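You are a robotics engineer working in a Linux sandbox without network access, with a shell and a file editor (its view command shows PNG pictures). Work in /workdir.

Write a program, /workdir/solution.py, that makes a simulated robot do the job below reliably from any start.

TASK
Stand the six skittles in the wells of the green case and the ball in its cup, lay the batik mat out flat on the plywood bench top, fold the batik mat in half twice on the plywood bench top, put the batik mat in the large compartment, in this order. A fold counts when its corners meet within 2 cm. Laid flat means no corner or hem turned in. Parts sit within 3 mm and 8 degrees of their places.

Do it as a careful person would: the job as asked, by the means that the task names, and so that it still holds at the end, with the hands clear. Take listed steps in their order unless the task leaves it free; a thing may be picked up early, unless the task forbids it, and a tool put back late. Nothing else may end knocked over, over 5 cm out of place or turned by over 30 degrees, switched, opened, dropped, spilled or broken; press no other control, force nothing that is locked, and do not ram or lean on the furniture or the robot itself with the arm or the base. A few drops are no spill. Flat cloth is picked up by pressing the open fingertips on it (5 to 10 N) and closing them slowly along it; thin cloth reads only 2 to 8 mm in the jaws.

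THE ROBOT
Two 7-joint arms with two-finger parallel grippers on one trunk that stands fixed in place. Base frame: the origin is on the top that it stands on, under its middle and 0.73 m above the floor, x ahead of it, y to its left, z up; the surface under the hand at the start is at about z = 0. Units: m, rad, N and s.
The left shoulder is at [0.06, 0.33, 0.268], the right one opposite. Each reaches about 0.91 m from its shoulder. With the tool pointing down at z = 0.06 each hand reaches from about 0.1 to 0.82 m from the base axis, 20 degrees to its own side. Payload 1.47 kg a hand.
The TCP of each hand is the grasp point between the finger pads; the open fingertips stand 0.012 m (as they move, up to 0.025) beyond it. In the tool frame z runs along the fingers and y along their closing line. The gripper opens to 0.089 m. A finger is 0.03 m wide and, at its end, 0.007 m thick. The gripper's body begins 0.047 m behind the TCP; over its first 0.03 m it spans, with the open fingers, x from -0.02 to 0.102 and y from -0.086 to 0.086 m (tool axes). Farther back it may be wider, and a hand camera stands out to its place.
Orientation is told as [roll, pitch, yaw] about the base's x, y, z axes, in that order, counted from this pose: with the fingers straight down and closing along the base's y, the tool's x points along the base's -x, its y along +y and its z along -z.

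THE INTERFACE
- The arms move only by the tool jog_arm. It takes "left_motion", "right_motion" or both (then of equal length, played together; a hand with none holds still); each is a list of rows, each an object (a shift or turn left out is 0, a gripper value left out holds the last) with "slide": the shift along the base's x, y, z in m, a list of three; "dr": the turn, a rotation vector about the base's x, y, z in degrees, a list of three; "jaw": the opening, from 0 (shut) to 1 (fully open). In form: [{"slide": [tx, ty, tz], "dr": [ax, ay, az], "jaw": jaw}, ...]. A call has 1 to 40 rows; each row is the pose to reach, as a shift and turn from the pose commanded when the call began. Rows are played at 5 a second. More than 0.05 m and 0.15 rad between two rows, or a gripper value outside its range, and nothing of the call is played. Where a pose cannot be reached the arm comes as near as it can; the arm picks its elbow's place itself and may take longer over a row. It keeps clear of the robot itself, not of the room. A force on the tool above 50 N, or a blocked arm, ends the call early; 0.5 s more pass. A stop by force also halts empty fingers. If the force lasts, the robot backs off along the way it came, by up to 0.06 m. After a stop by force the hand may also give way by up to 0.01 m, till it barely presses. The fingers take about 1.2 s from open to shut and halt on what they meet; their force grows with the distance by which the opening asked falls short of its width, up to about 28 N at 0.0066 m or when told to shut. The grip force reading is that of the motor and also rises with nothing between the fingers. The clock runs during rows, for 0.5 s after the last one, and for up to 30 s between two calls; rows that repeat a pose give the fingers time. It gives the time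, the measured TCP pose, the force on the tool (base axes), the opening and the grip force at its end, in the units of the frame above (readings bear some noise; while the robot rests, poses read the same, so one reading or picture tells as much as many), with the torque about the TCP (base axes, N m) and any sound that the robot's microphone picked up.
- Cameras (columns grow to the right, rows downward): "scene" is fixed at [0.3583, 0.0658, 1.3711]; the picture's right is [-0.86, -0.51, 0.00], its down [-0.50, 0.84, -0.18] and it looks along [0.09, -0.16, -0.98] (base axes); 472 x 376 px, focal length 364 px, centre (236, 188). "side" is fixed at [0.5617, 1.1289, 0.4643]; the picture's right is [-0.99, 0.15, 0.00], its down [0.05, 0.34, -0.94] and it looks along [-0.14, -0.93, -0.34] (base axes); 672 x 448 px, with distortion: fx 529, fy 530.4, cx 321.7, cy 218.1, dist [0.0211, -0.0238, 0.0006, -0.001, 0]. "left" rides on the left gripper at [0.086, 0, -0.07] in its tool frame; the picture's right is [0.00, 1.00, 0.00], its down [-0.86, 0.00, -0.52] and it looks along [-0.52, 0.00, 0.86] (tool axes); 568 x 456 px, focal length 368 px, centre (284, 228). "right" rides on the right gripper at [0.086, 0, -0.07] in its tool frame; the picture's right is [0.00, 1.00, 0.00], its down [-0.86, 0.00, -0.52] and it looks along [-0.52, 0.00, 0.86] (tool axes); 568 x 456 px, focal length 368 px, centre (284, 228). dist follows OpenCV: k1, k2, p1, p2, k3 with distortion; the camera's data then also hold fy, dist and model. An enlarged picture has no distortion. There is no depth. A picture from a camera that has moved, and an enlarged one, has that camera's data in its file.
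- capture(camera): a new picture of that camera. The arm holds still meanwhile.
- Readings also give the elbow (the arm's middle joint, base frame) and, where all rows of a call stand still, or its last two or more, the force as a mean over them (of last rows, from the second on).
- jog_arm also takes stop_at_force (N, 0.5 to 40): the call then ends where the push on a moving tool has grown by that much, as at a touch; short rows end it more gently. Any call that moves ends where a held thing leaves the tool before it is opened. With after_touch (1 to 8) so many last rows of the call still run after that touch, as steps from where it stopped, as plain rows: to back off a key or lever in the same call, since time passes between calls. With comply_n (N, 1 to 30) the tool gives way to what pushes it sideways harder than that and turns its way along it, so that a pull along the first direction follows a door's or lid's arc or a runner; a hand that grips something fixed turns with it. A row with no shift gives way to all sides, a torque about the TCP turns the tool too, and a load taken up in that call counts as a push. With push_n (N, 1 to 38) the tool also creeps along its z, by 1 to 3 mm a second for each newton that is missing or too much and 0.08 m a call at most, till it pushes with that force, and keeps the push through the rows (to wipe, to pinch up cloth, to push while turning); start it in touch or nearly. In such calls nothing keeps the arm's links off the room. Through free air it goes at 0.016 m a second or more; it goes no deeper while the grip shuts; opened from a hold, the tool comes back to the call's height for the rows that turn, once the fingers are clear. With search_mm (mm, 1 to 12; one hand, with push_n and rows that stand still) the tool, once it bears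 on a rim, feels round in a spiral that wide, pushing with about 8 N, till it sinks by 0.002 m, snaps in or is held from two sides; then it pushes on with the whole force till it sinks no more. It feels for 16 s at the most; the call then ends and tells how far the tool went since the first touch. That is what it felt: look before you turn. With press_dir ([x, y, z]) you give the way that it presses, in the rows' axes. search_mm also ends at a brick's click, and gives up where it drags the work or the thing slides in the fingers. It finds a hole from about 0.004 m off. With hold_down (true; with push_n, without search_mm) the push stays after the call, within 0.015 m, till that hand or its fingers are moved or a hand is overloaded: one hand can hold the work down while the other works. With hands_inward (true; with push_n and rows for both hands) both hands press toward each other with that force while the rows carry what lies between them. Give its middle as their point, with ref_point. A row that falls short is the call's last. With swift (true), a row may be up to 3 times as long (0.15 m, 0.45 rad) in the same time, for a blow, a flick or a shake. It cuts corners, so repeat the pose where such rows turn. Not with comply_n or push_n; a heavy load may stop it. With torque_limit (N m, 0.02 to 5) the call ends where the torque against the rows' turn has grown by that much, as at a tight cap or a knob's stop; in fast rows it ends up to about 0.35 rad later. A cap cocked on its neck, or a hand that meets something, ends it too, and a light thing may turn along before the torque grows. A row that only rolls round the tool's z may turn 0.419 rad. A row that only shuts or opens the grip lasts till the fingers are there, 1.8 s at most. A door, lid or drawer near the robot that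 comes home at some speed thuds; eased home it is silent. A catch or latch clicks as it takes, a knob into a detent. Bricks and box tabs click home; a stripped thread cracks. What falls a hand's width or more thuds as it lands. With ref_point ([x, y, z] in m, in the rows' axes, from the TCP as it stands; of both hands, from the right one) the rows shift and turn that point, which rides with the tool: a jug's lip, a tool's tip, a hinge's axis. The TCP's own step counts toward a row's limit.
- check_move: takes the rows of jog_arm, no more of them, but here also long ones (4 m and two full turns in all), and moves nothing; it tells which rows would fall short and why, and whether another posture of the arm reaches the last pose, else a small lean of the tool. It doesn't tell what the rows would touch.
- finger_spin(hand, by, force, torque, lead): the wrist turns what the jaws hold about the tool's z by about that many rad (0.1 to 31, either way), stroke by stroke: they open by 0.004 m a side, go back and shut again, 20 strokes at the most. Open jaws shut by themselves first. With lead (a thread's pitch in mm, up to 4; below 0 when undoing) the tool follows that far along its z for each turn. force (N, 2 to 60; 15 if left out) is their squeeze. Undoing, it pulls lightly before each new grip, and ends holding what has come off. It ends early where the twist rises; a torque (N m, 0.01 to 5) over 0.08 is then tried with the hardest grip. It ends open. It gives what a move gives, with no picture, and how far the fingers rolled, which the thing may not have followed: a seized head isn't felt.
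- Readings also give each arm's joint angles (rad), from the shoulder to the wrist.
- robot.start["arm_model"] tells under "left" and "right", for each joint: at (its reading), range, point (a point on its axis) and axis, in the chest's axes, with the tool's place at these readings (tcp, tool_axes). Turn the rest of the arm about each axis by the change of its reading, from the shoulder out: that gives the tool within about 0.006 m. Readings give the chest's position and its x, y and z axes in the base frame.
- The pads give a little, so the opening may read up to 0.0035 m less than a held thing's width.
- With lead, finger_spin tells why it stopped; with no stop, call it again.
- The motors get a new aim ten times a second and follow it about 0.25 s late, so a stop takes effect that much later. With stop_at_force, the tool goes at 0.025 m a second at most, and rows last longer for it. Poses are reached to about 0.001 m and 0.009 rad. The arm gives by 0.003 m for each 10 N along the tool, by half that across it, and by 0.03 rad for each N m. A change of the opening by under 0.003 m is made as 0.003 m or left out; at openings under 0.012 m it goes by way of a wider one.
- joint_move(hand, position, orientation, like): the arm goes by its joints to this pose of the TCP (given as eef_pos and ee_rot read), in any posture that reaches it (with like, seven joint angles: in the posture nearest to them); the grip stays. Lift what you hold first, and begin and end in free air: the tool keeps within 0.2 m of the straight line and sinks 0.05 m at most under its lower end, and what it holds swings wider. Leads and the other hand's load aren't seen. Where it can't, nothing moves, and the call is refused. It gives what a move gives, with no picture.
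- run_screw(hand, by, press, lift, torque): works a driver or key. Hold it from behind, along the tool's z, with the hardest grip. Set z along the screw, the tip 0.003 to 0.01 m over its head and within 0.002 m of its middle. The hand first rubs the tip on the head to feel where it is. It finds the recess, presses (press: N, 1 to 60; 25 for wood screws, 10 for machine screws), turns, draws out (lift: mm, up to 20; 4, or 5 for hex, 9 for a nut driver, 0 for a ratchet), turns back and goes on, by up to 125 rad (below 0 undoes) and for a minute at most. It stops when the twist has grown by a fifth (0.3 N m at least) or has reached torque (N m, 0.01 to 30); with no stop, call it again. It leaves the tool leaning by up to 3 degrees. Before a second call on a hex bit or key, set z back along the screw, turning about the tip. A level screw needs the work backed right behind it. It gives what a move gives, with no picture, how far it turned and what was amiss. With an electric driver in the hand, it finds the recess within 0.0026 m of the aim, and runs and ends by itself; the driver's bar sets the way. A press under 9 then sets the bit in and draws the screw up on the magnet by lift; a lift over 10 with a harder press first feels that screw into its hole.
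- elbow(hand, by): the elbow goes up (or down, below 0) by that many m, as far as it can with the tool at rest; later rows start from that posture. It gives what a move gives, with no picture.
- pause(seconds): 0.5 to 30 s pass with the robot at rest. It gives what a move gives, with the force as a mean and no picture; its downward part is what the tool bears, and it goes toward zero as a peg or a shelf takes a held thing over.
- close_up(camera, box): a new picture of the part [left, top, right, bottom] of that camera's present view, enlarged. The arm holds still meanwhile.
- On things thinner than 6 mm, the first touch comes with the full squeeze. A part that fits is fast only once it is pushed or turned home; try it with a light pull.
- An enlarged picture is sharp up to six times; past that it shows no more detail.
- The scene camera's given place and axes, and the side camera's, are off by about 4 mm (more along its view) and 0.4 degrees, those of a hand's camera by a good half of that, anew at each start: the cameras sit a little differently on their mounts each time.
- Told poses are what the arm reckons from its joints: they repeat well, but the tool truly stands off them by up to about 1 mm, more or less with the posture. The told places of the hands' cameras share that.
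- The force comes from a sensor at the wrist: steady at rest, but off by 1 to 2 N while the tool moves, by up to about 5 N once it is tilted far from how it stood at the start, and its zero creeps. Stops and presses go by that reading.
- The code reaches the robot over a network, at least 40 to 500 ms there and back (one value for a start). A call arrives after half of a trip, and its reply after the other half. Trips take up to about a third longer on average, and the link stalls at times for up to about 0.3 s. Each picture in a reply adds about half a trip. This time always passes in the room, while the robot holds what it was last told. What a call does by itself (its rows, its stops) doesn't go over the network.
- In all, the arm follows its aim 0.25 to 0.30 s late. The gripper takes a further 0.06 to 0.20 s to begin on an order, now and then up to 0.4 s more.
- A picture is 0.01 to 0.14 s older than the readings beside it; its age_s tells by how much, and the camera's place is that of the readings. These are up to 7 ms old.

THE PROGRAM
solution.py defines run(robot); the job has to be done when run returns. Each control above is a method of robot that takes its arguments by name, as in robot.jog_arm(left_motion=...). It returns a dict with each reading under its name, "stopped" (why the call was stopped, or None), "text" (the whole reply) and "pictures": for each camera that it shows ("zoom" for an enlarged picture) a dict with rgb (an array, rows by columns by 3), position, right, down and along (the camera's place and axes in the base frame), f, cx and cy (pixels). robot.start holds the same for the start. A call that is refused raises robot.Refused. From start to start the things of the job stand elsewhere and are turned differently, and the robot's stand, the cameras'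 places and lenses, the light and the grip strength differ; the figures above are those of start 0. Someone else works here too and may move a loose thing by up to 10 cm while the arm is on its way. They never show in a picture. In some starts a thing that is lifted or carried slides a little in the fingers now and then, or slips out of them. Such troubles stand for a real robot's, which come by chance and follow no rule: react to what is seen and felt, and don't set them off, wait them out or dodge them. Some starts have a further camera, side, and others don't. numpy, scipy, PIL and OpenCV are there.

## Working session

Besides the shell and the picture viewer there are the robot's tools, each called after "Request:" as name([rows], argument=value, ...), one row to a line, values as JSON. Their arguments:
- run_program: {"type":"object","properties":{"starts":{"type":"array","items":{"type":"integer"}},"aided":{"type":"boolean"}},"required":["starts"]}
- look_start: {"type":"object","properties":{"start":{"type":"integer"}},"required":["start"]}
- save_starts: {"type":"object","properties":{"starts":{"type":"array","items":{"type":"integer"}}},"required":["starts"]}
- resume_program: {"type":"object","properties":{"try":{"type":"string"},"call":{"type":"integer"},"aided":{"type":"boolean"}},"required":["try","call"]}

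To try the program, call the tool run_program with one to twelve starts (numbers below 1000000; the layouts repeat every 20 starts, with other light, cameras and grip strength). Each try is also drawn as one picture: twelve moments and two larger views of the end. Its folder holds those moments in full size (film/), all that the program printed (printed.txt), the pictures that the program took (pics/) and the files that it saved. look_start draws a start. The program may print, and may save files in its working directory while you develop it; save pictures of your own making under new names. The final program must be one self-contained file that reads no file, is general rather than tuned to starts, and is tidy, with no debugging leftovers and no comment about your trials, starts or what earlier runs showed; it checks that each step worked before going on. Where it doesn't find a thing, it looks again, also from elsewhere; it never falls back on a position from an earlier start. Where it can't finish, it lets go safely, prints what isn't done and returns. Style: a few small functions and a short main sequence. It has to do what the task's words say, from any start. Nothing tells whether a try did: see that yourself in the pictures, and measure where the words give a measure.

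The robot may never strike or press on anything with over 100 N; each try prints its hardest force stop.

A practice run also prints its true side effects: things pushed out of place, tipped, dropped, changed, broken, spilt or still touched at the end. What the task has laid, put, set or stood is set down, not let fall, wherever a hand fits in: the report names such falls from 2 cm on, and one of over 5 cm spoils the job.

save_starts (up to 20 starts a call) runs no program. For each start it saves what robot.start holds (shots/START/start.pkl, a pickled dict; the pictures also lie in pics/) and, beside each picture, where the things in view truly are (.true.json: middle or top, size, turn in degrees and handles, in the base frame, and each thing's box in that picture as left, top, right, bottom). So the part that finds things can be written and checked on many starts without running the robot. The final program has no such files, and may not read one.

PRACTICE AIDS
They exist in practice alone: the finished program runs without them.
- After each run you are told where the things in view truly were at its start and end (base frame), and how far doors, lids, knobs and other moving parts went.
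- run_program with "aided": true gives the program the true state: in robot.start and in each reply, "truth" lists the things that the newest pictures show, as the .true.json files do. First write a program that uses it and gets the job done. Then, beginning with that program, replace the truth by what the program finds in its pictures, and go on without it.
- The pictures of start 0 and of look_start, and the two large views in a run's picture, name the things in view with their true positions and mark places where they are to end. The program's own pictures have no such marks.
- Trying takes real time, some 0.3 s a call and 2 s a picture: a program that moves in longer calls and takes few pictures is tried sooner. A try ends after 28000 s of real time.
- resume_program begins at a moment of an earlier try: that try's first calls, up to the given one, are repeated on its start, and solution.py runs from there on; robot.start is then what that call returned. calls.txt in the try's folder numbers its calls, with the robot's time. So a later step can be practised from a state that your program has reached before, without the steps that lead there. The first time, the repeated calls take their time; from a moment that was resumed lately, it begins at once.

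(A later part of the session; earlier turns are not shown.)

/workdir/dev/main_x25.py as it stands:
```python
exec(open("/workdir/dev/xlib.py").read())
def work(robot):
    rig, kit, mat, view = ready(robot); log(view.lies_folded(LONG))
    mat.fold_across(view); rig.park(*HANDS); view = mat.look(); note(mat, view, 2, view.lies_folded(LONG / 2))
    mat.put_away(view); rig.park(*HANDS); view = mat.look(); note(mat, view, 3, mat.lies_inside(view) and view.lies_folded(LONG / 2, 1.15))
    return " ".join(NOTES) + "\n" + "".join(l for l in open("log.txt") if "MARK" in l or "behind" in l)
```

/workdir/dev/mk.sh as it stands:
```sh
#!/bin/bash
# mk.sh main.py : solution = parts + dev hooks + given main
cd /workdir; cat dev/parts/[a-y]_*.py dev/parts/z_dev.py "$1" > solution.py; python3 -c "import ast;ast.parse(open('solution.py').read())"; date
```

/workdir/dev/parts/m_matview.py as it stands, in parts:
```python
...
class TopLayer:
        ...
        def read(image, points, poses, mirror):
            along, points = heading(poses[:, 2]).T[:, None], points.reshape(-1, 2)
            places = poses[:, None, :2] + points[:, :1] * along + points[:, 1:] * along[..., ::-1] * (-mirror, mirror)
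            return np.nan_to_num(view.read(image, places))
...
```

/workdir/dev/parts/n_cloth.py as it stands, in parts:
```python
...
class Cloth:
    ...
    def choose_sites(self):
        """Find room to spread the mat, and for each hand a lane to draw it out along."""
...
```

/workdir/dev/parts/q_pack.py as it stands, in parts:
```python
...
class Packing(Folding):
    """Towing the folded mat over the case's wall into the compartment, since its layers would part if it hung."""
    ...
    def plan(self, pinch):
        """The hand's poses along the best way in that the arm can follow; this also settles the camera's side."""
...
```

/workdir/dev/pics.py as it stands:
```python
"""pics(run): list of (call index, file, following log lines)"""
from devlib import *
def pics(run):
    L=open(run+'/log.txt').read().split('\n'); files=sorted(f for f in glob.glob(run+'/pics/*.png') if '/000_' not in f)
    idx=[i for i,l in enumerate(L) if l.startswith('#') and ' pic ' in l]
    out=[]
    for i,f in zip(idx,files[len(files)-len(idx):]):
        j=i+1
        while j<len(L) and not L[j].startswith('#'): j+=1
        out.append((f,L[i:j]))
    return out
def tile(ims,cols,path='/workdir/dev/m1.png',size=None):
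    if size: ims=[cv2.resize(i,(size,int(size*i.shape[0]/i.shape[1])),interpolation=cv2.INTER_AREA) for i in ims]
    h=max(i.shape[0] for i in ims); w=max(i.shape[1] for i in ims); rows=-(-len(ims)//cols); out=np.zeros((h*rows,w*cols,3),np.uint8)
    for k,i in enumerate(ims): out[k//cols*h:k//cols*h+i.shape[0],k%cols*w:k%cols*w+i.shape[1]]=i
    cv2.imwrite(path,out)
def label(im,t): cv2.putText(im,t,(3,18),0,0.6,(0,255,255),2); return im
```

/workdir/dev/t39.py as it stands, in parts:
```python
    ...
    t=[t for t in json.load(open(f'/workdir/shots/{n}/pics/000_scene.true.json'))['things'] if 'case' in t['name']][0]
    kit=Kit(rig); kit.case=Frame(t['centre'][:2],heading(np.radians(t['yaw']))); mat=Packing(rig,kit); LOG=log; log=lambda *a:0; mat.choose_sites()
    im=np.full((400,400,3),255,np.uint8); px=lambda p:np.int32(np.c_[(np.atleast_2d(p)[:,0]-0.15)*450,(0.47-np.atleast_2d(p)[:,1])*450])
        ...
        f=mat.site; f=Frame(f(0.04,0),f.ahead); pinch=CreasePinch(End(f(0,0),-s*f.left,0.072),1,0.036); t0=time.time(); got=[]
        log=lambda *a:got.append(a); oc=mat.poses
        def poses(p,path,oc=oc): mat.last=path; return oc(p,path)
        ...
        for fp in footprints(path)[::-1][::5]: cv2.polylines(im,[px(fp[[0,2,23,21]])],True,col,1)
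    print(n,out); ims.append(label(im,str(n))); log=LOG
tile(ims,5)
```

```bash
cd /workdir/dev; cat parts/a_head.py parts/b_arm.py
```

```text
import itertools

import cv2
import numpy as np
from scipy import ndimage, optimize
from scipy.spatial.transform import Rotation

HANDS = ("left", "right")
SIDE = {"left": 1, "right": -1}
OTHER = {"left": "right", "right": "left"}
UP = np.array([0.0, 0.0, 1.0])
RIGHT_ANGLE = np.pi / 2
FINGERS_DOWN = np.diag([-1.0, 1.0, -1.0])
FULL_OPENING = 0.0888
FINGERTIP = 0.0245                    # how far the nearly shut fingers reach beyond the TCP
WALL_Y = -0.465                       # the right arm stays on this side of the wall
POLE = np.array([-0.1, 0.0])          # the pole between the arms, at the height of the elbows
SAFE_Z = 0.19                         # a TCP at this height passes over everything on the bench
PARKING = {"left": (0.38, 0.48, 0.48), "right": (0.5, -0.35, 0.64)}


class Trouble(Exception):
    """A step did not work out."""


# ---------------------------------------------------------------- geometry

def unit(v):
    return np.asarray(v, float) / max(np.linalg.norm(v), 1e-12)


def heading(angle):
    return np.array([np.cos(angle), np.sin(angle)])


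def bearing(v):
    return np.arctan2(v[1], v[0])


def left_of(v):
    return np.array([-v[1], v[0]])


def wrap(angle):
    return (angle + np.pi) % (2 * np.pi) - np.pi


def at(xy, z):
    return np.array([xy[0], xy[1], z])


def gap(a, b):
    return float(np.linalg.norm(np.asarray(a) - b))


def turn(vector):
    return cv2.Rodrigues(np.asarray(vector, float))[0]


def turn_between(a, b):
    return Rotation.from_matrix(b @ a.T).as_rotvec()


def tool(camera_side, lean=0.0, toward=0.0):
    """Tool axes: the camera on the given bearing, the fingers leaning toward a bearing."""
    return turn(at(-lean * left_of(heading(toward)), 0)) @ turn(UP * (camera_side + np.pi)) @ FINGERS_DOWN


def between(a, b, step, twist=0.13):
    """How many rows it takes from pose a to pose b."""
    return max(1, int(np.ceil(max(gap(a[0], b[0]) / step, np.linalg.norm(turn_between(a[1], b[1])) / twist))))


def line(a, b, rows):
    spin = turn_between(a[1], b[1])
    return [(a[0] + (b[0] - a[0]) * t, turn(spin * t) @ a[1]) for t in np.arange(1, rows + 1) / rows]


def row(a, b, width=None):
    """A row of a call that begins at pose a and reaches pose b."""
    jaw = {} if width is None else {"jaw": float(np.clip(width / FULL_OPENING, 0, 1))}
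    return {"slide": (b[0] - a[0]).tolist(), "dr": np.degrees(turn_between(a[1], b[1])).tolist(), **jaw}



# ---------------------------------------------------------------- the arms

class Arm:
    """Kinematics of one arm, to foresee its posture along a move."""

    def __init__(self, start, hand):
        model, chest = start["arm_model"][hand], np.array(start["chest position"])
        self.zero, self.range = np.array(model["at"]), np.array(model["range"])
        self.points, self.axes = model["point"] + chest, np.array([unit(a) for a in model["axis"]])
        self.tcp, self.tool_axes = model["tcp"] + chest, np.array(model["tool_axes"]).T
        self.shoulder = self.points[0]
        self.swivels = (0.65, 0.85, 0.45, 1.05, 0.25) if hand == "right" else (0.0, 0.3, -0.3)

    def outward(self, p):
        return bearing(p[:2] - self.shoulder[:2])

    def twist(self, p, camera_side):
        """How far the wrist is turned from the middle of its range with the camera on this bearing."""
        return wrap(camera_side - self.outward(p) + self.swivels[0])

    def radius(self, p):
        return np.linalg.norm(np.asarray(p)[..., :2] - self.shoulder[:2], axis=-1)

    def leaning(self, place, axes):
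        """A pose with the tool leaning outward as far as the arm needs to reach it."""
        for lean in np.radians(np.arange(0, 61, 3)):
            leant = turn(at(-lean * left_of(heading(self.outward(place))), 0)) @ axes
            if gap(place - 0.25 * leant[:, 2], self.shoulder) < 0.705:
                break
        return place, leant

    def forward(self, q):
        rot, shift, points, axes = np.eye(3), np.zeros(3), np.zeros((7, 3)), np.zeros((7, 3))
        for i in range(7):
            points[i], axes[i] = rot @ self.points[i] + shift, rot @ self.axes[i]
            step = turn(axes[i] * (q[i] - self.zero[i]))
            rot, shift = step @ rot, step @ (shift - points[i]) + points[i]
        return rot @ self.tcp + shift, rot @ self.tool_axes, points, axes

    def solve(self, q, pose, swivel=None):
        """The joint angles nearest to q for a pose, with the elbow swung left by swivel; or None."""
        q = np.array(q, float)
        for _ in range(40):
            p, rot, points, axes = self.forward(q)
            error = np.r_[pose[0] - p, turn_between(rot, pose[1])]
            jacobian = np.vstack([np.cross(axes, p - points).T, axes.T])
            if swivel is not None:
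                reach, upper = unit(points[4] - points[0]), points[3] - points[0]
                side = unit(np.cross(UP, reach))
                error = np.r_[error, np.linalg.norm(np.cross(reach, upper)) * np.sin(swivel) - side @ upper]
                jacobian = np.vstack([jacobian, np.r_[np.cross(axes[:3], points[3] - points[:3]) @ side, np.zeros(4)]])
            if np.abs(error[:6]).max() < 3e-4 and np.abs(error).max() < 3e-3:
                return q
            change = jacobian.T @ np.linalg.solve(jacobian @ jacobian.T + 1e-4 * np.eye(len(error)), error)
            q += change * min(1.0, 0.4 / np.abs(change).max())
        return None

    def swivel(self, q):
        """How far the elbow is swung to the left of its highest place."""
        points = self.forward(q)[2]
        reach, upper = unit(points[4] - points[0]), points[3] - points[0]
        side = unit(np.cross(UP, reach))
        return np.arctan2(side @ upper, np.cross(reach, side) @ upper)

    def strayed(self, q):
        """Whether the right elbow has drifted toward the wall or the pole."""
        swivel = self.swivel(q)
        return self.swivels[0] and (swivel < 0.35 or swivel > 0.7 and gap(self.forward(q)[2][3, :2], POLE) < 0.17)

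    def tucked(self, q):
        """The posture with a strayed elbow swung back, else q itself."""
        if self.strayed(q):
            better = self.solve(q, self.forward(q)[:2], 0.7 if self.swivel(q) < 0.5 else 0.45)
            if self.sound(better):
                return better
        return q

    def clearance(self, q):
        """How far the arm's links stay from the wall, the pole and the things on the bench."""
        _, _, points, axes = self.forward(q)
        knuckle = points[4] + axes[4] * ((points[3] - points[4]) @ axes[4])
        widest = min(min(points[3, 1], knuckle[1]) - 0.07 * axes[3, 1], points[4, 1] - 0.05 * axes[5, 1]) - 0.055
        return min(widest - WALL_Y, points[3, 2] - 0.2, gap(points[3, :2], POLE) - 0.14)

    def sound(self, q, margin=0.0):
        if q is None or q[3] < 0.6 or min((q - self.range[:, 0]).min(), (self.range[:, 1] - q).min()) < 0.08:
            return False
        return self.clearance(q) > margin

    def follow(self, q, poses, margin=0.0):
        """The posture after the arm has followed these poses from q, or None if it can't."""
        for pose in poses:
            q = self.solve(self.tucked(q), pose)
            if not self.sound(q, margin):
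                return None
        return q

    def rows_till_tuck(self, q, poses):
        """How many of these poses the arm can follow before its elbow needs seeing to."""
        for rows, pose in enumerate(poses, 1):
            q = self.solve(q, pose)
            if q is None or self.strayed(q):
                return rows
        return len(poses)

    def postures(self, pose, now):
        """Sound elbow-up postures for a pose, the preferred ones first."""
        wrist = pose[0] - 0.25 * pose[1][:, 2]
        if gap(wrist, self.shoulder) > 0.73:
            return
        seed = np.array([np.sign(self.axes[0, 2]) * self.outward(wrist), 0.1, 0, 1.8, 0, 1.25, 0])
        _, rot, _, axes = self.forward(seed)
        seed[6] = np.arctan2(np.cross(rot[:, 0], pose[1][:, 0]) @ axes[6], rot[:, 0] @ pose[1][:, 0])
        for swivel in self.swivels:
            q = self.solve(seed, pose, swivel)
            if q is not None:
                twins = [np.r_[wrap(t[:3]), t[3:6], wrap(t[6])] for t in (q, np.r_[q[0] + np.pi, -q[1], q[2] + np.pi, q[3:]])]
                yield from sorted(filter(self.sound, twins), key=lambda t: gap(t, now))

    def posture(self, pose, now, then=()):
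        """A posture for a pose that is safely reached from `now` and lets the poses in `then` follow, or None."""
        least = min(self.clearance(now), 0) - 0.002
        safe = [q for q in self.postures(pose, now)
                if all(self.clearance(now + t * (q - now)) > least for t in np.linspace(0, 1, 12))]
        return next((q for margin in (0.02, 0) for q in safe if self.follow(q, then, margin) is not None), None)


class Rig:
    """The robot: its latest readings, checked moves and pictures."""

    def __init__(self, robot):
        self.robot, self.now = robot, robot.start
        self.arms = {hand: Arm(robot.start, hand) for hand in HANDS}
        self.scene = robot.start["pictures"]["scene"]
        self.errors = {"scene": np.zeros(3), **{hand: sideways_error(robot.start["pictures"][hand]) for hand in HANDS}}

    def pose(self, hand):
        return (np.array(self.now[hand + "_eef_pos"]),
                Rotation.from_euler("xyz", self.now[hand + "_ee_rot"]).as_matrix() @ FINGERS_DOWN)

    def place(self, hand):
        return self.pose(hand)[0]

    def joints(self, hand):
        return np.array(self.now[hand + "_joint angles"])

    def opening(self, hand):
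        return self.now[hand + "_opening"]

    def order(self, name, **arguments):
        try:
            reply = getattr(self.robot, name)(**arguments)
        except self.robot.Refused as refusal:
            raise Trouble(f"{name} was refused: {refusal}")
        if "left_eef_pos" in reply:
            self.now = reply
        return reply

    def picture(self, camera):
        return remount(self.order("capture", camera=camera)["pictures"][camera], self.errors[camera])

    def close_up(self, place, radius):
        """An enlarged scene picture of a round patch of the bench."""
        size = np.array(self.scene["rgb"].shape[1::-1])
        rim = project(self.scene, [at(place + radius * heading(a), 0) for a in np.arange(0, 6.28, 0.5)])
        half = size / 2 * min(1.0, (np.ptp(rim, axis=0) / size).max())
        middle = np.clip((rim.min(0) + rim.max(0)) / 2, half, size - half)
        box = np.r_[middle - half, middle + half].round().astype(int).tolist()
        return remount(self.order("close_up", camera="scene", box=box)["pictures"]["zoom"], self.errors["scene"])

    def jaws(self, widths, rows=1, rest=0, poses=None, **options):
        """Take the fingers to {hand: opening} in even steps, then rest. The hands follow {hand: pose for an opening}."""
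        motions = {}
        for hand, width in widths.items():
            steps = np.r_[np.linspace(self.opening(hand), width, rows + 1), [width] * rest]
            path = [poses[hand](step) if poses else self.pose(hand) for step in steps]
            motions[hand + "_motion"] = [row(path[0], pose, step) for pose, step in zip(path[1:], steps[1:])]
        return not self.order("jog_arm", **motions, **options)["stopped"]

    def tuck(self, hand):
        """Swing a strayed elbow back, with the tool at rest."""
        arm, q = self.arms[hand], self.joints(hand)
        rise = arm.forward(arm.tucked(q))[2][3, 2] - arm.forward(q)[2][3, 2]
        if abs(rise) > 0.01 and arm.swivel(q) > 0.08:
            self.order("elbow", hand=hand, by=float(rise))

    def swing(self, hand, pose, then=()):
        """Go by the joints through free air, into a posture that suits the poses that come next."""
        q = self.arms[hand].posture(pose, self.joints(hand), then)
        if q is None:
            raise Trouble(f"the {hand} hand can't reach {np.round(pose[0], 2)}")
        angles = Rotation.from_matrix(pose[1] @ FINGERS_DOWN).as_euler("xyz")
        self.order("joint_move", hand=hand, position=pose[0].tolist(), orientation=angles.tolist(), like=q.tolist())
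        if gap(self.place(hand), pose[0]) > 0.01:
            raise Trouble(f"the {hand} hand was held up on its way")

    def paths(self, waypoints, step):
        """One pose a row for each hand, along straight lines through waypoints {hand: (place, axes)}."""
        here = {hand: self.pose(hand) for hand in HANDS if any(hand in w for w in waypoints)}
        paths = {hand: [] for hand in here}
        for waypoint in waypoints:
            goal = {hand: tuple(old if new is None else np.array(new, float)
                                for old, new in zip(here[hand], waypoint.get(hand, (None, None)))) for hand in here}
            rows = max(between(here[hand], goal[hand], step) for hand in here)
            for hand in here:
                paths[hand] += line(here[hand], goal[hand], rows)
            here = goal
        return paths

    def move(self, *waypoints, step=0.04, width=None, **options):
        """Move along straight lines; tells whether the hands got there unstopped."""
        paths = self.paths(waypoints, step)
        for hand, path in paths.items():
            low = self.place(hand)[2] < 0.09
            if self.arms[hand].follow(self.joints(hand), path, -0.01 * low) is None:
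                if low:
                    raise Trouble(f"the {hand} arm can't follow its path")
                self.swing(hand, self.pose(hand), path)
        while any(paths.values()):
            for hand in paths:
                self.tuck(hand)
            rows = min(self.arms[hand].rows_till_tuck(self.joints(hand), path[:40]) for hand, path in paths.items())
            motions = {hand + "_motion": [row(self.pose(hand), pose, width) for pose in path[:rows]]
                       for hand, path in paths.items()}
            reply = self.order("jog_arm", **motions, **options)
            if reply["stopped"] or any(gap(self.place(hand), path[rows - 1][0]) > 0.008 for hand, path in paths.items()):
                return False
            paths = {hand: path[rows:] for hand, path in paths.items()}
        return True

    def go(self, *waypoints, **options):
        """A move that must not be stopped."""
        if not self.move(*waypoints, **options):
            raise Trouble(f"a move ended early ({self.now.get('stopped') or 'it fell short'})")

    def rise(self, hands, z):
        low = {hand: self.arms[hand].leaning(at(self.place(hand), z), self.pose(hand)[1])
               for hand in hands if self.place(hand)[2] < z - 0.01}
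        if low:
            self.go(low)

    def travel(self, goals, then=None, width=None):
        """Take empty hands over everything on the bench to {hand: (place, axes)}, ready for the poses in `then`."""
        self.rise(goals, SAFE_Z)
        for hand, (place, axes) in goals.items():
            over = self.arms[hand].leaning(at(place, SAFE_Z), axes) if place[2] < SAFE_Z else (place, axes)
            self.swing(hand, over, [(place, axes), *(then or {}).get(hand, [])])
        if width is not None or any(place[2] < SAFE_Z for place, _ in goals.values()):
            self.go(goals, width=width)

    def park(self, *hands):
        """Hold the hands high and to the sides, out of the scene camera's way."""
        goals = {hand: (np.array(PARKING[hand]), tool(0.0, 1.1)) for hand in hands}
        self.travel({hand: goal for hand, goal in goals.items() if gap(self.place(hand), goal[0]) > 0.02})
```

```bash
cd /workdir/dev; python3 - <<'E'
s=open('t39.py').read()
s=s.replace("LOG=log; log=lambda *a:0; mat.choose_sites()","G=Packing.plan.__globals__; G['log']=lambda *a:0; mat.choose_sites()").replace("log=lambda *a:got.append(a);","G['log']=lambda *a:got.append(a);").replace("; log=LOG","")
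open('t39.py','w').write(s)
E
time python3 t39.py
```

```text
0 ['c0.51 err0 r0.75 n4+21 0.9s', 'c0.52 err0 r0.75 n6+19 1.0s']
1 ['c0.35 err-0 r0.71 n7+19 1.1s', 'c0.32 err-0 r0.71 n7+17 1.0s']
2 ['c0.51 err0 r0.75 n7+18 1.0s', 'c0.54 err0 r0.75 n5+21 1.0s']
3 ['c0.48 err-1 r0.71 n2+26 1.0s', 'c0.35 err-1 r0.69 n5+19 0.9s']
4 ['c0.46 err-1 r0.70 n3+26 1.0s', 'c0.37 err-1 r0.69 n2+24 0.9s']
5 ['c1.13 err-1 r0.83 n5+34 1.1s', 'c1.16 err-0 r0.82 n9+27 1.0s']
6 ['c0.65 err-2 r0.70 n4+25 1.0s', 'c0.47 err-1 r0.71 n3+23 0.9s']
7 ['c0.65 err0 r0.76 n1+26 0.9s', 'c0.68 err0 r0.76 n5+30 1.0s']
8 ['c0.24 err-0 r0.70 n4+18 0.9s', 'c0.24 err0 r0.70 n7+16 1.0s']
9 ['c0.54 err0 r0.75 n3+21 0.9s', 'c0.55 err0 r0.75 n3+28 1.0s']
10 ['c0.43 err0 r0.73 n1+24 0.9s', 'c0.47 err0 r0.73 n2+31 1.0s']
11 ['c0.69 err-1 r0.73 n5+27 1.0s', 'c0.54 err-2 r0.69 n2+21 0.9s']
12 ['c0.63 err0 r0.77 n2+24 0.9s', 'c0.65 err0 r0.77 n5+24 1.0s']
13 ['c0.65 err-1 r0.72 n4+29 1.0s', 'c0.51 err0 r0.64 n5+38 1.0s']
14 ['c0.31 err-0 r0.68 n1+28 1.0s', 'c0.23 err-0 r0.63 n5+17 1.0s']
15 ['c0.63 err0 r0.77 n7+20 1.0s', 'c0.66 err0 r0.77 n8+23 1.0s']
16 ['c0.26 err-0 r0.68 n5+19 1.0s', 'c0.23 err-0 r0.68 n8+15 1.0s']
17 ['c0.60 err0 r0.76 n7+20 1.0s', 'c0.62 err0 r0.76 n9+21 1.1s']
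18 ['c0.60 err-1 r0.71 n12+22 1.1s', 'c0.45 err-1 r0.71 n3+23 1.0s']
19 ['c0.41 err0 r0.71 n1+22 1.0s', 'c0.43 err0 r0.71 n4+32 1.1s']
real	0m41.917s
user	0m41.739s
sys	0m0.224s
```

View /workdir/dev/m1.png

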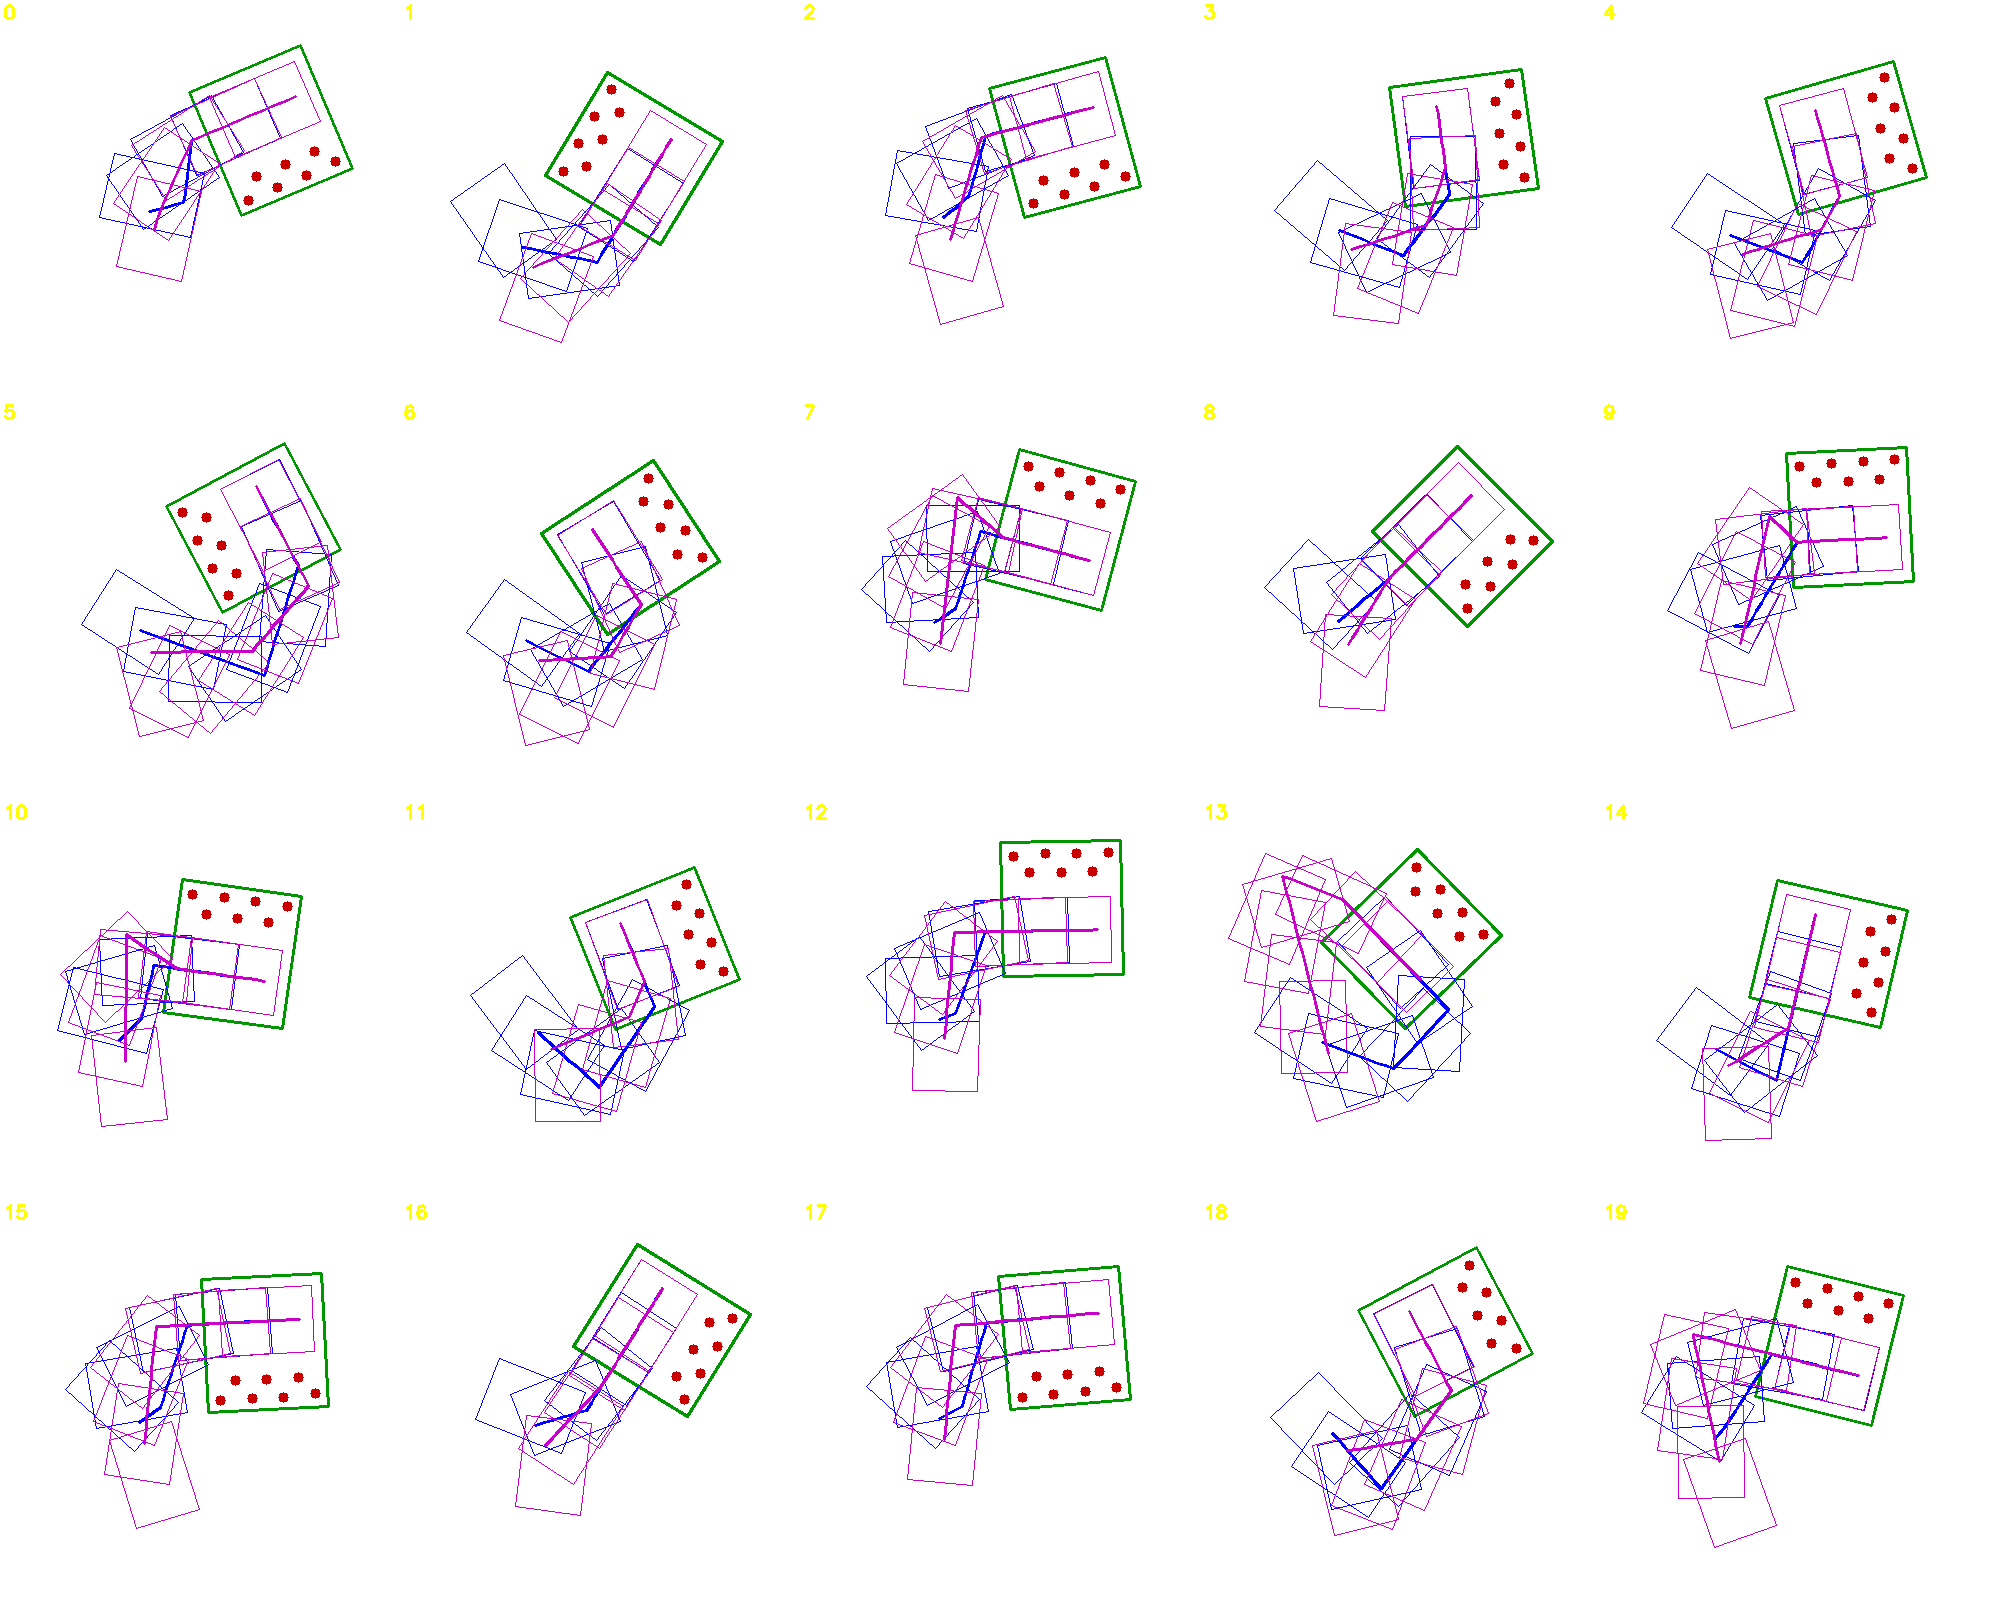

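```bash
cd /workdir; dev/mk.sh dev/main_x25.py
```

```text
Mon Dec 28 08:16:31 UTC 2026
```

Request:
resume_program(try="069_start103", call=247, aided=true)

```text
start 103: the program ran to its end; ended at 549 s after 78 calls; force stops 0; side effects: none; picture: runs/077_start103/film.png
truly, at the start (base frame, m): green game case middle [0.736, 0.163, 0.012], turned 97.0 degrees; red ball middle [0.673, 0.261, 0.02], turned 97.0 degrees; wooden skittle middle [0.743, 0.073, 0.041], turned 97.0 degrees; wooden skittle middle [0.729, 0.14, 0.041], turned 97.0 degrees; wooden skittle middle [0.725, 0.208, 0.041], turned 97.0 degrees; wooden skittle middle [0.653, 0.066, 0.041], turned 97.0 degrees; wooden skittle middle [0.649, 0.134, 0.041], turned 97.0 degrees; wooden skittle middle [0.635, 0.201, 0.041], turned 97.0 degrees; batik mat middle [0.325, 0.119, 0.024], its own corners [[0.391, 0.056, 0.001], [0.235, 0.086, 0.001], [0.296, 0.063, 0.032], [0.433, 0.177, 0.001]], 22% lying open; plywood bench top top [0.546, -0.058, 0.0], turned -180.0 degrees; large compartment top [0.688, 0.157, 0.004], turned 97.0 degrees
truly, at the end (base frame, m): green game case middle [0.736, 0.163, 0.012], turned 98.0 degrees; red ball middle [0.839, 0.285, 0.024], turned -94.0 degrees; wooden skittle middle [0.87, 0.074, 0.041], turned 96.0 degrees; wooden skittle middle [0.824, 0.105, 0.041], turned 97.0 degrees; wooden skittle middle [0.816, 0.174, 0.041], turned 97.0 degrees; wooden skittle middle [0.806, 0.244, 0.041], turned 98.0 degrees; wooden skittle middle [0.852, 0.214, 0.041], turned 97.0 degrees; wooden skittle middle [0.861, 0.145, 0.041], turned 96.0 degrees; batik mat middle [0.692, 0.159, 0.008], its own corners [[0.774, 0.07, 0.006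], [0.775, 0.074, 0.013], [0.794, 0.101, 0.021], [0.771, 0.068, 0.005]], 27% lying open; plywood bench top top [0.546, -0.058, 0.0], turned -180.0 degrees; large compartment top [0.688, 0.157, 0.004], turned 98.0 degrees
[r0:2,5=23/7] [i0:0,5=14/6] G14/7 P!43/40
   behind 0.0
   MARK r 0 [2. 5.] [[1, 1, 3], [4, 0, 5], [8, 3, 24], [4, 4, 1]]
   MARK i 0 [0. 5.] [[2, 0, 2], [5, -2, 4], [3, 0, 14], [6, 4, 1]]
   MARK end [[2, 1, 2], [5, -1, 4], [2, 0, 13], [7, 4, 1]]
   MARK end [[-21, 31, 6], [-18, 29, 13], [1, 2, 21], [-22, 35, 5]]
```

```bash
cd /workdir/runs/077_start103; grep -v "^   top\|^    area" log.txt | cut -c1-260 | tail -62; ls pics | grep png | tail -20; ls film
```

```text
#45 t494.4 joint R [ 0.5  -0.35  0.64] r[   0   63 -180] F[0.5, -0.4, 1.0] o88.4 c0.05 s0.6
#46 pic {'camera': 'scene'}
#47 pic {'camera': 'scene', 'box': [171, 104, 357, 252]}
   MAT  [[0.582, -0.23, 0.002], [0.583, -0.226, 0.004], [0.582, -0.229, 0.014], [0.577, -0.227, 0.001]] open 0.26 top 0.019 {}
   MAT  [[0.582, -0.23, 0.002], [0.583, -0.226, 0.004], [0.582, -0.229, 0.014], [0.577, -0.227, 0.001]] open 0.26 top 0.019 {}
   MAT  [[0.582, -0.23, 0.002], [0.583, -0.226, 0.004], [0.582, -0.229, 0.014], [0.577, -0.227, 0.001]] open 0.26 top 0.019 {}
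   MARK i 0 [0. 5.] [[2, 0, 2], [5, -2, 4], [3, 0, 14], [6, 4, 1]]
#48 t497.7 joint R [ 0.53  -0.16   0.189] r[   0    0 -155] F[-0.2, 0.0, 0.1] o88.4 c0.12 s0.6
#49 t499.2 jog_a R [ 0.53  -0.162  0.06 ] r[   0    0 -155] F[-0.4, 0.0, -0.1] o12.0 c0.14 s0.7
#50 t501.1 jog_a R [ 0.53 -0.16  0.03] r[   0    0 -155] F[-0.8, -0.2, 1.5] o12.0 c0.14 s0.7
#51 t502.8 jog_a R [ 0.531 -0.161  0.029] r[   0    0 -155] F[-1.8, -0.3, 6.5] o12.0 c0.14 s0.7
#52 t507.8 jog_a R [ 0.547 -0.195  0.016] r[   0    0 -155] F[-1.8, 1.5, 6.8] o89.2 c0.17 s0.7
#53 t508.9 jog_a R [ 0.546 -0.196  0.058] r[   0    0 -155] F[-0.6, 0.3, -0.1] o88.4 c0.16 s0.7
   None
#54 t510.4 jog_a R [ 0.546 -0.196  0.19 ] r[   0    0 -155] F[-0.3, -0.1, 0.2] o88.4 c0.14 s0.6
#55 t512.8 joint R [ 0.5  -0.35  0.64] r[  0  63 180] F[0.4, -0.5, 1.0] o88.4 c0.05 s0.6
#56 pic {'camera': 'scene'}
#57 pic {'camera': 'scene', 'box': [170, 103, 356, 251]}
   MAT  [[0.583, -0.232, 0.002], [0.584, -0.229, 0.004], [0.584, -0.232, 0.013], [0.578, -0.229, 0.001]] open 0.26 top 0.019 {}
   MAT step2 [[0.583, -0.232, 0.002], [0.584, -0.229, 0.004], [0.584, -0.232, 0.013], [0.578, -0.229, 0.001]] open 0.26 top 0.019 {}
   step2 sides [145 203] area 0.251 flaws [0 2 5 3] 4 bare 344 true [[68, -99, 2], [70, -97, 4], [69, -99, 13], [65, -94, 1]] gaps [ 4  6  7  9 11 14]
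   call 57
   MAT  [[0.583, -0.232, 0.002], [0.584, -0.229, 0.004], [0.584, -0.232, 0.013], [0.578, -0.229, 0.001]] open 0.26 top 0.019 {}
   MARK end [[2, 1, 2], [5, -1, 4], [2, 0, 13], [7, 4, 1]]
   MAT  [[0.583, -0.232, 0.002], [0.584, -0.229, 0.004], [0.584, -0.232, 0.013], [0.578, -0.229, 0.001]] open 0.26 top 0.019 {}
#58 pic {'camera': 'scene'}
#59 pic {'camera': 'scene', 'box': [131, 219, 298, 352]}
   skittle [-0.105 -0.122] 0.99
   skittle [-0.069 -0.08 ] 0.99
   skittle [-0.035 -0.122] 0.99
   skittle [ 0.    -0.081] 0.99
   skittle [ 0.036 -0.122] 0.99
   skittle [ 0.071 -0.081] 1.0
   survey [0.736 0.163] 97.70031303704305 0.9919323 [[-0.1052, -0.1218], [-0.0694, -0.0801], [-0.0345, -0.1223], [0.0002, -0.0808], [0.0356, -0.1224], [0.0707, -0.0807]] [ 0.107 -0.118]
   CASE [0.736, 0.163, 0.012] 98.0
   plan -1 0.36 [ 0.543 -0.071  1.36   1.914] [113.972  77.93   96.985] 5 20
#60 t518.3 joint L [ 0.445 -0.089  0.19 ] r[ 0  0 24] F[-0.3, 0.1, 0.4] o40.0 c0.20 s0.0
#61 t519.2 jog_a L [ 0.445 -0.089  0.17 ] r[ 0  0 24] F[0.0, 0.1, 0.0] o40.0 c0.21 s0.0
#62 pic {'camera': 'left'}
   take left [ 0.439 -0.076] -> [ 0.438 -0.072] -66 0.0 False
#63 t520.9 jog_a L [ 0.443 -0.084  0.058] r[ 0  0 24] F[0.1, 0.2, 0.1] o45.2 c0.21 s0.0
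#64 t522.6 jog_a L [ 0.442 -0.082  0.03 ] r[-3  0 24] F[-0.3, 0.1, 0.1] o45.2 c0.22 s0.0
#65 t524.3 jog_a L [ 0.443 -0.083  0.025] r[-3  0 24] F[-1.5, 2.5, 7.9] o45.6 c0.22 s0.0
#66 t532.4 jog_a L [ 0.452 -0.101  0.027] r[-4  0 24] F[-0.6, 1.3, 7.2] o6.4 c0.22 s0.0
#67 t533.8 jog_a L [ 0.45  -0.101  0.042] r[ 1  0 24] F[-0.2, 0.0, 0.1] o3.2 c0.22 s0.0
#68 t537.1 jog_a L [ 0.542 -0.071  0.04 ] r[ 0  0 20] F[-0.3, -0.1, 0.1] o3.2 c0.25 s0.0
   MAT staged [[0.607, -0.241, 0.002], [0.609, -0.237, 0.009], [0.631, -0.217, 0.008], [0.604, -0.236, 0.001]] open 0.24 top 0.041 {}
#69 pic {'camera': 'scene', 'box': [131, 219, 298, 352]}
   unmoved [0.014 0.028]
#70 t542.0 jog_a L [0.678 0.235 0.045] r[0 0 9] F[-0.3, -0.4, 0.1] o3.2 c0.25 s0.1
#71 t544.1 jog_a L [0.678 0.236 0.045] r[0 0 9] F[-0.2, 0.0, 0.2] o33.2 c0.25 s0.1
#72 t545.7 jog_a L [0.678 0.236 0.19 ] r[0 0 9] F[-0.4, 0.0, 0.0] o33.2 c0.29 s0.0
#73 t548.5 joint L [0.38 0.48 0.48] r[   0   63 -180] F[-1.2, -0.5, 1.0] o33.2 c0.03 s-0.0
#74 pic {'camera': 'scene'}
#75 pic {'camera': 'scene', 'box': [124, 200, 329, 364]}
   MAT  [[0.774, 0.07, 0.006], [0.775, 0.074, 0.013], [0.794, 0.101, 0.021], [0.771, 0.068, 0.005]] open 0.27 top 0.029 {}
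   MAT step3 [[0.774, 0.07, 0.006], [0.775, 0.074, 0.013], [0.794, 0.101, 0.021], [0.771, 0.068, 0.005]] open 0.27 top 0.029 {}
   step3 sides [159 204] area 0.275 flaws [ 1  6 15 14] 13 bare 331 true [[62, -99, 6], [64, -95, 13], [87, -72, 21], [59, -100, 5]] gaps [ 4  8 11 34 40 43]
   call 75
   MAT  [[0.774, 0.07, 0.006], [0.775, 0.074, 0.013], [0.794, 0.101, 0.021], [0.771, 0.068, 0.005]] open 0.27 top 0.029 {}
   MARK end [[-21, 31, 6], [-18, 29, 13], [1, 2, 21], [-22, 35, 5]]
   MAT  [[0.774, 0.07, 0.006], [0.775, 0.074, 0.013], [0.794, 0.101, 0.021], [0.771, 0.068, 0.005]] open 0.27 top 0.029 {}
308_right.png
312_zoom.png
314_right.png
317_zoom.png
319_zoom.png
321_zoom.png
323_zoom.png
325_zoom.png
329_scene.png
330_zoom.png
339_scene.png
340_zoom.png
349_scene.png
350_zoom.png
351_scene.png
352_zoom.png
355_left.png
362_zoom.png
368_scene.png
369_zoom.png
00_0s.png
01_36s.png
02_62s.png
03_99s.png
04_137s.png
05_175s.png
06_250s.png
07_322s.png
08_434s.png
09_495s.png
10_514s.png
11_549s.png
```

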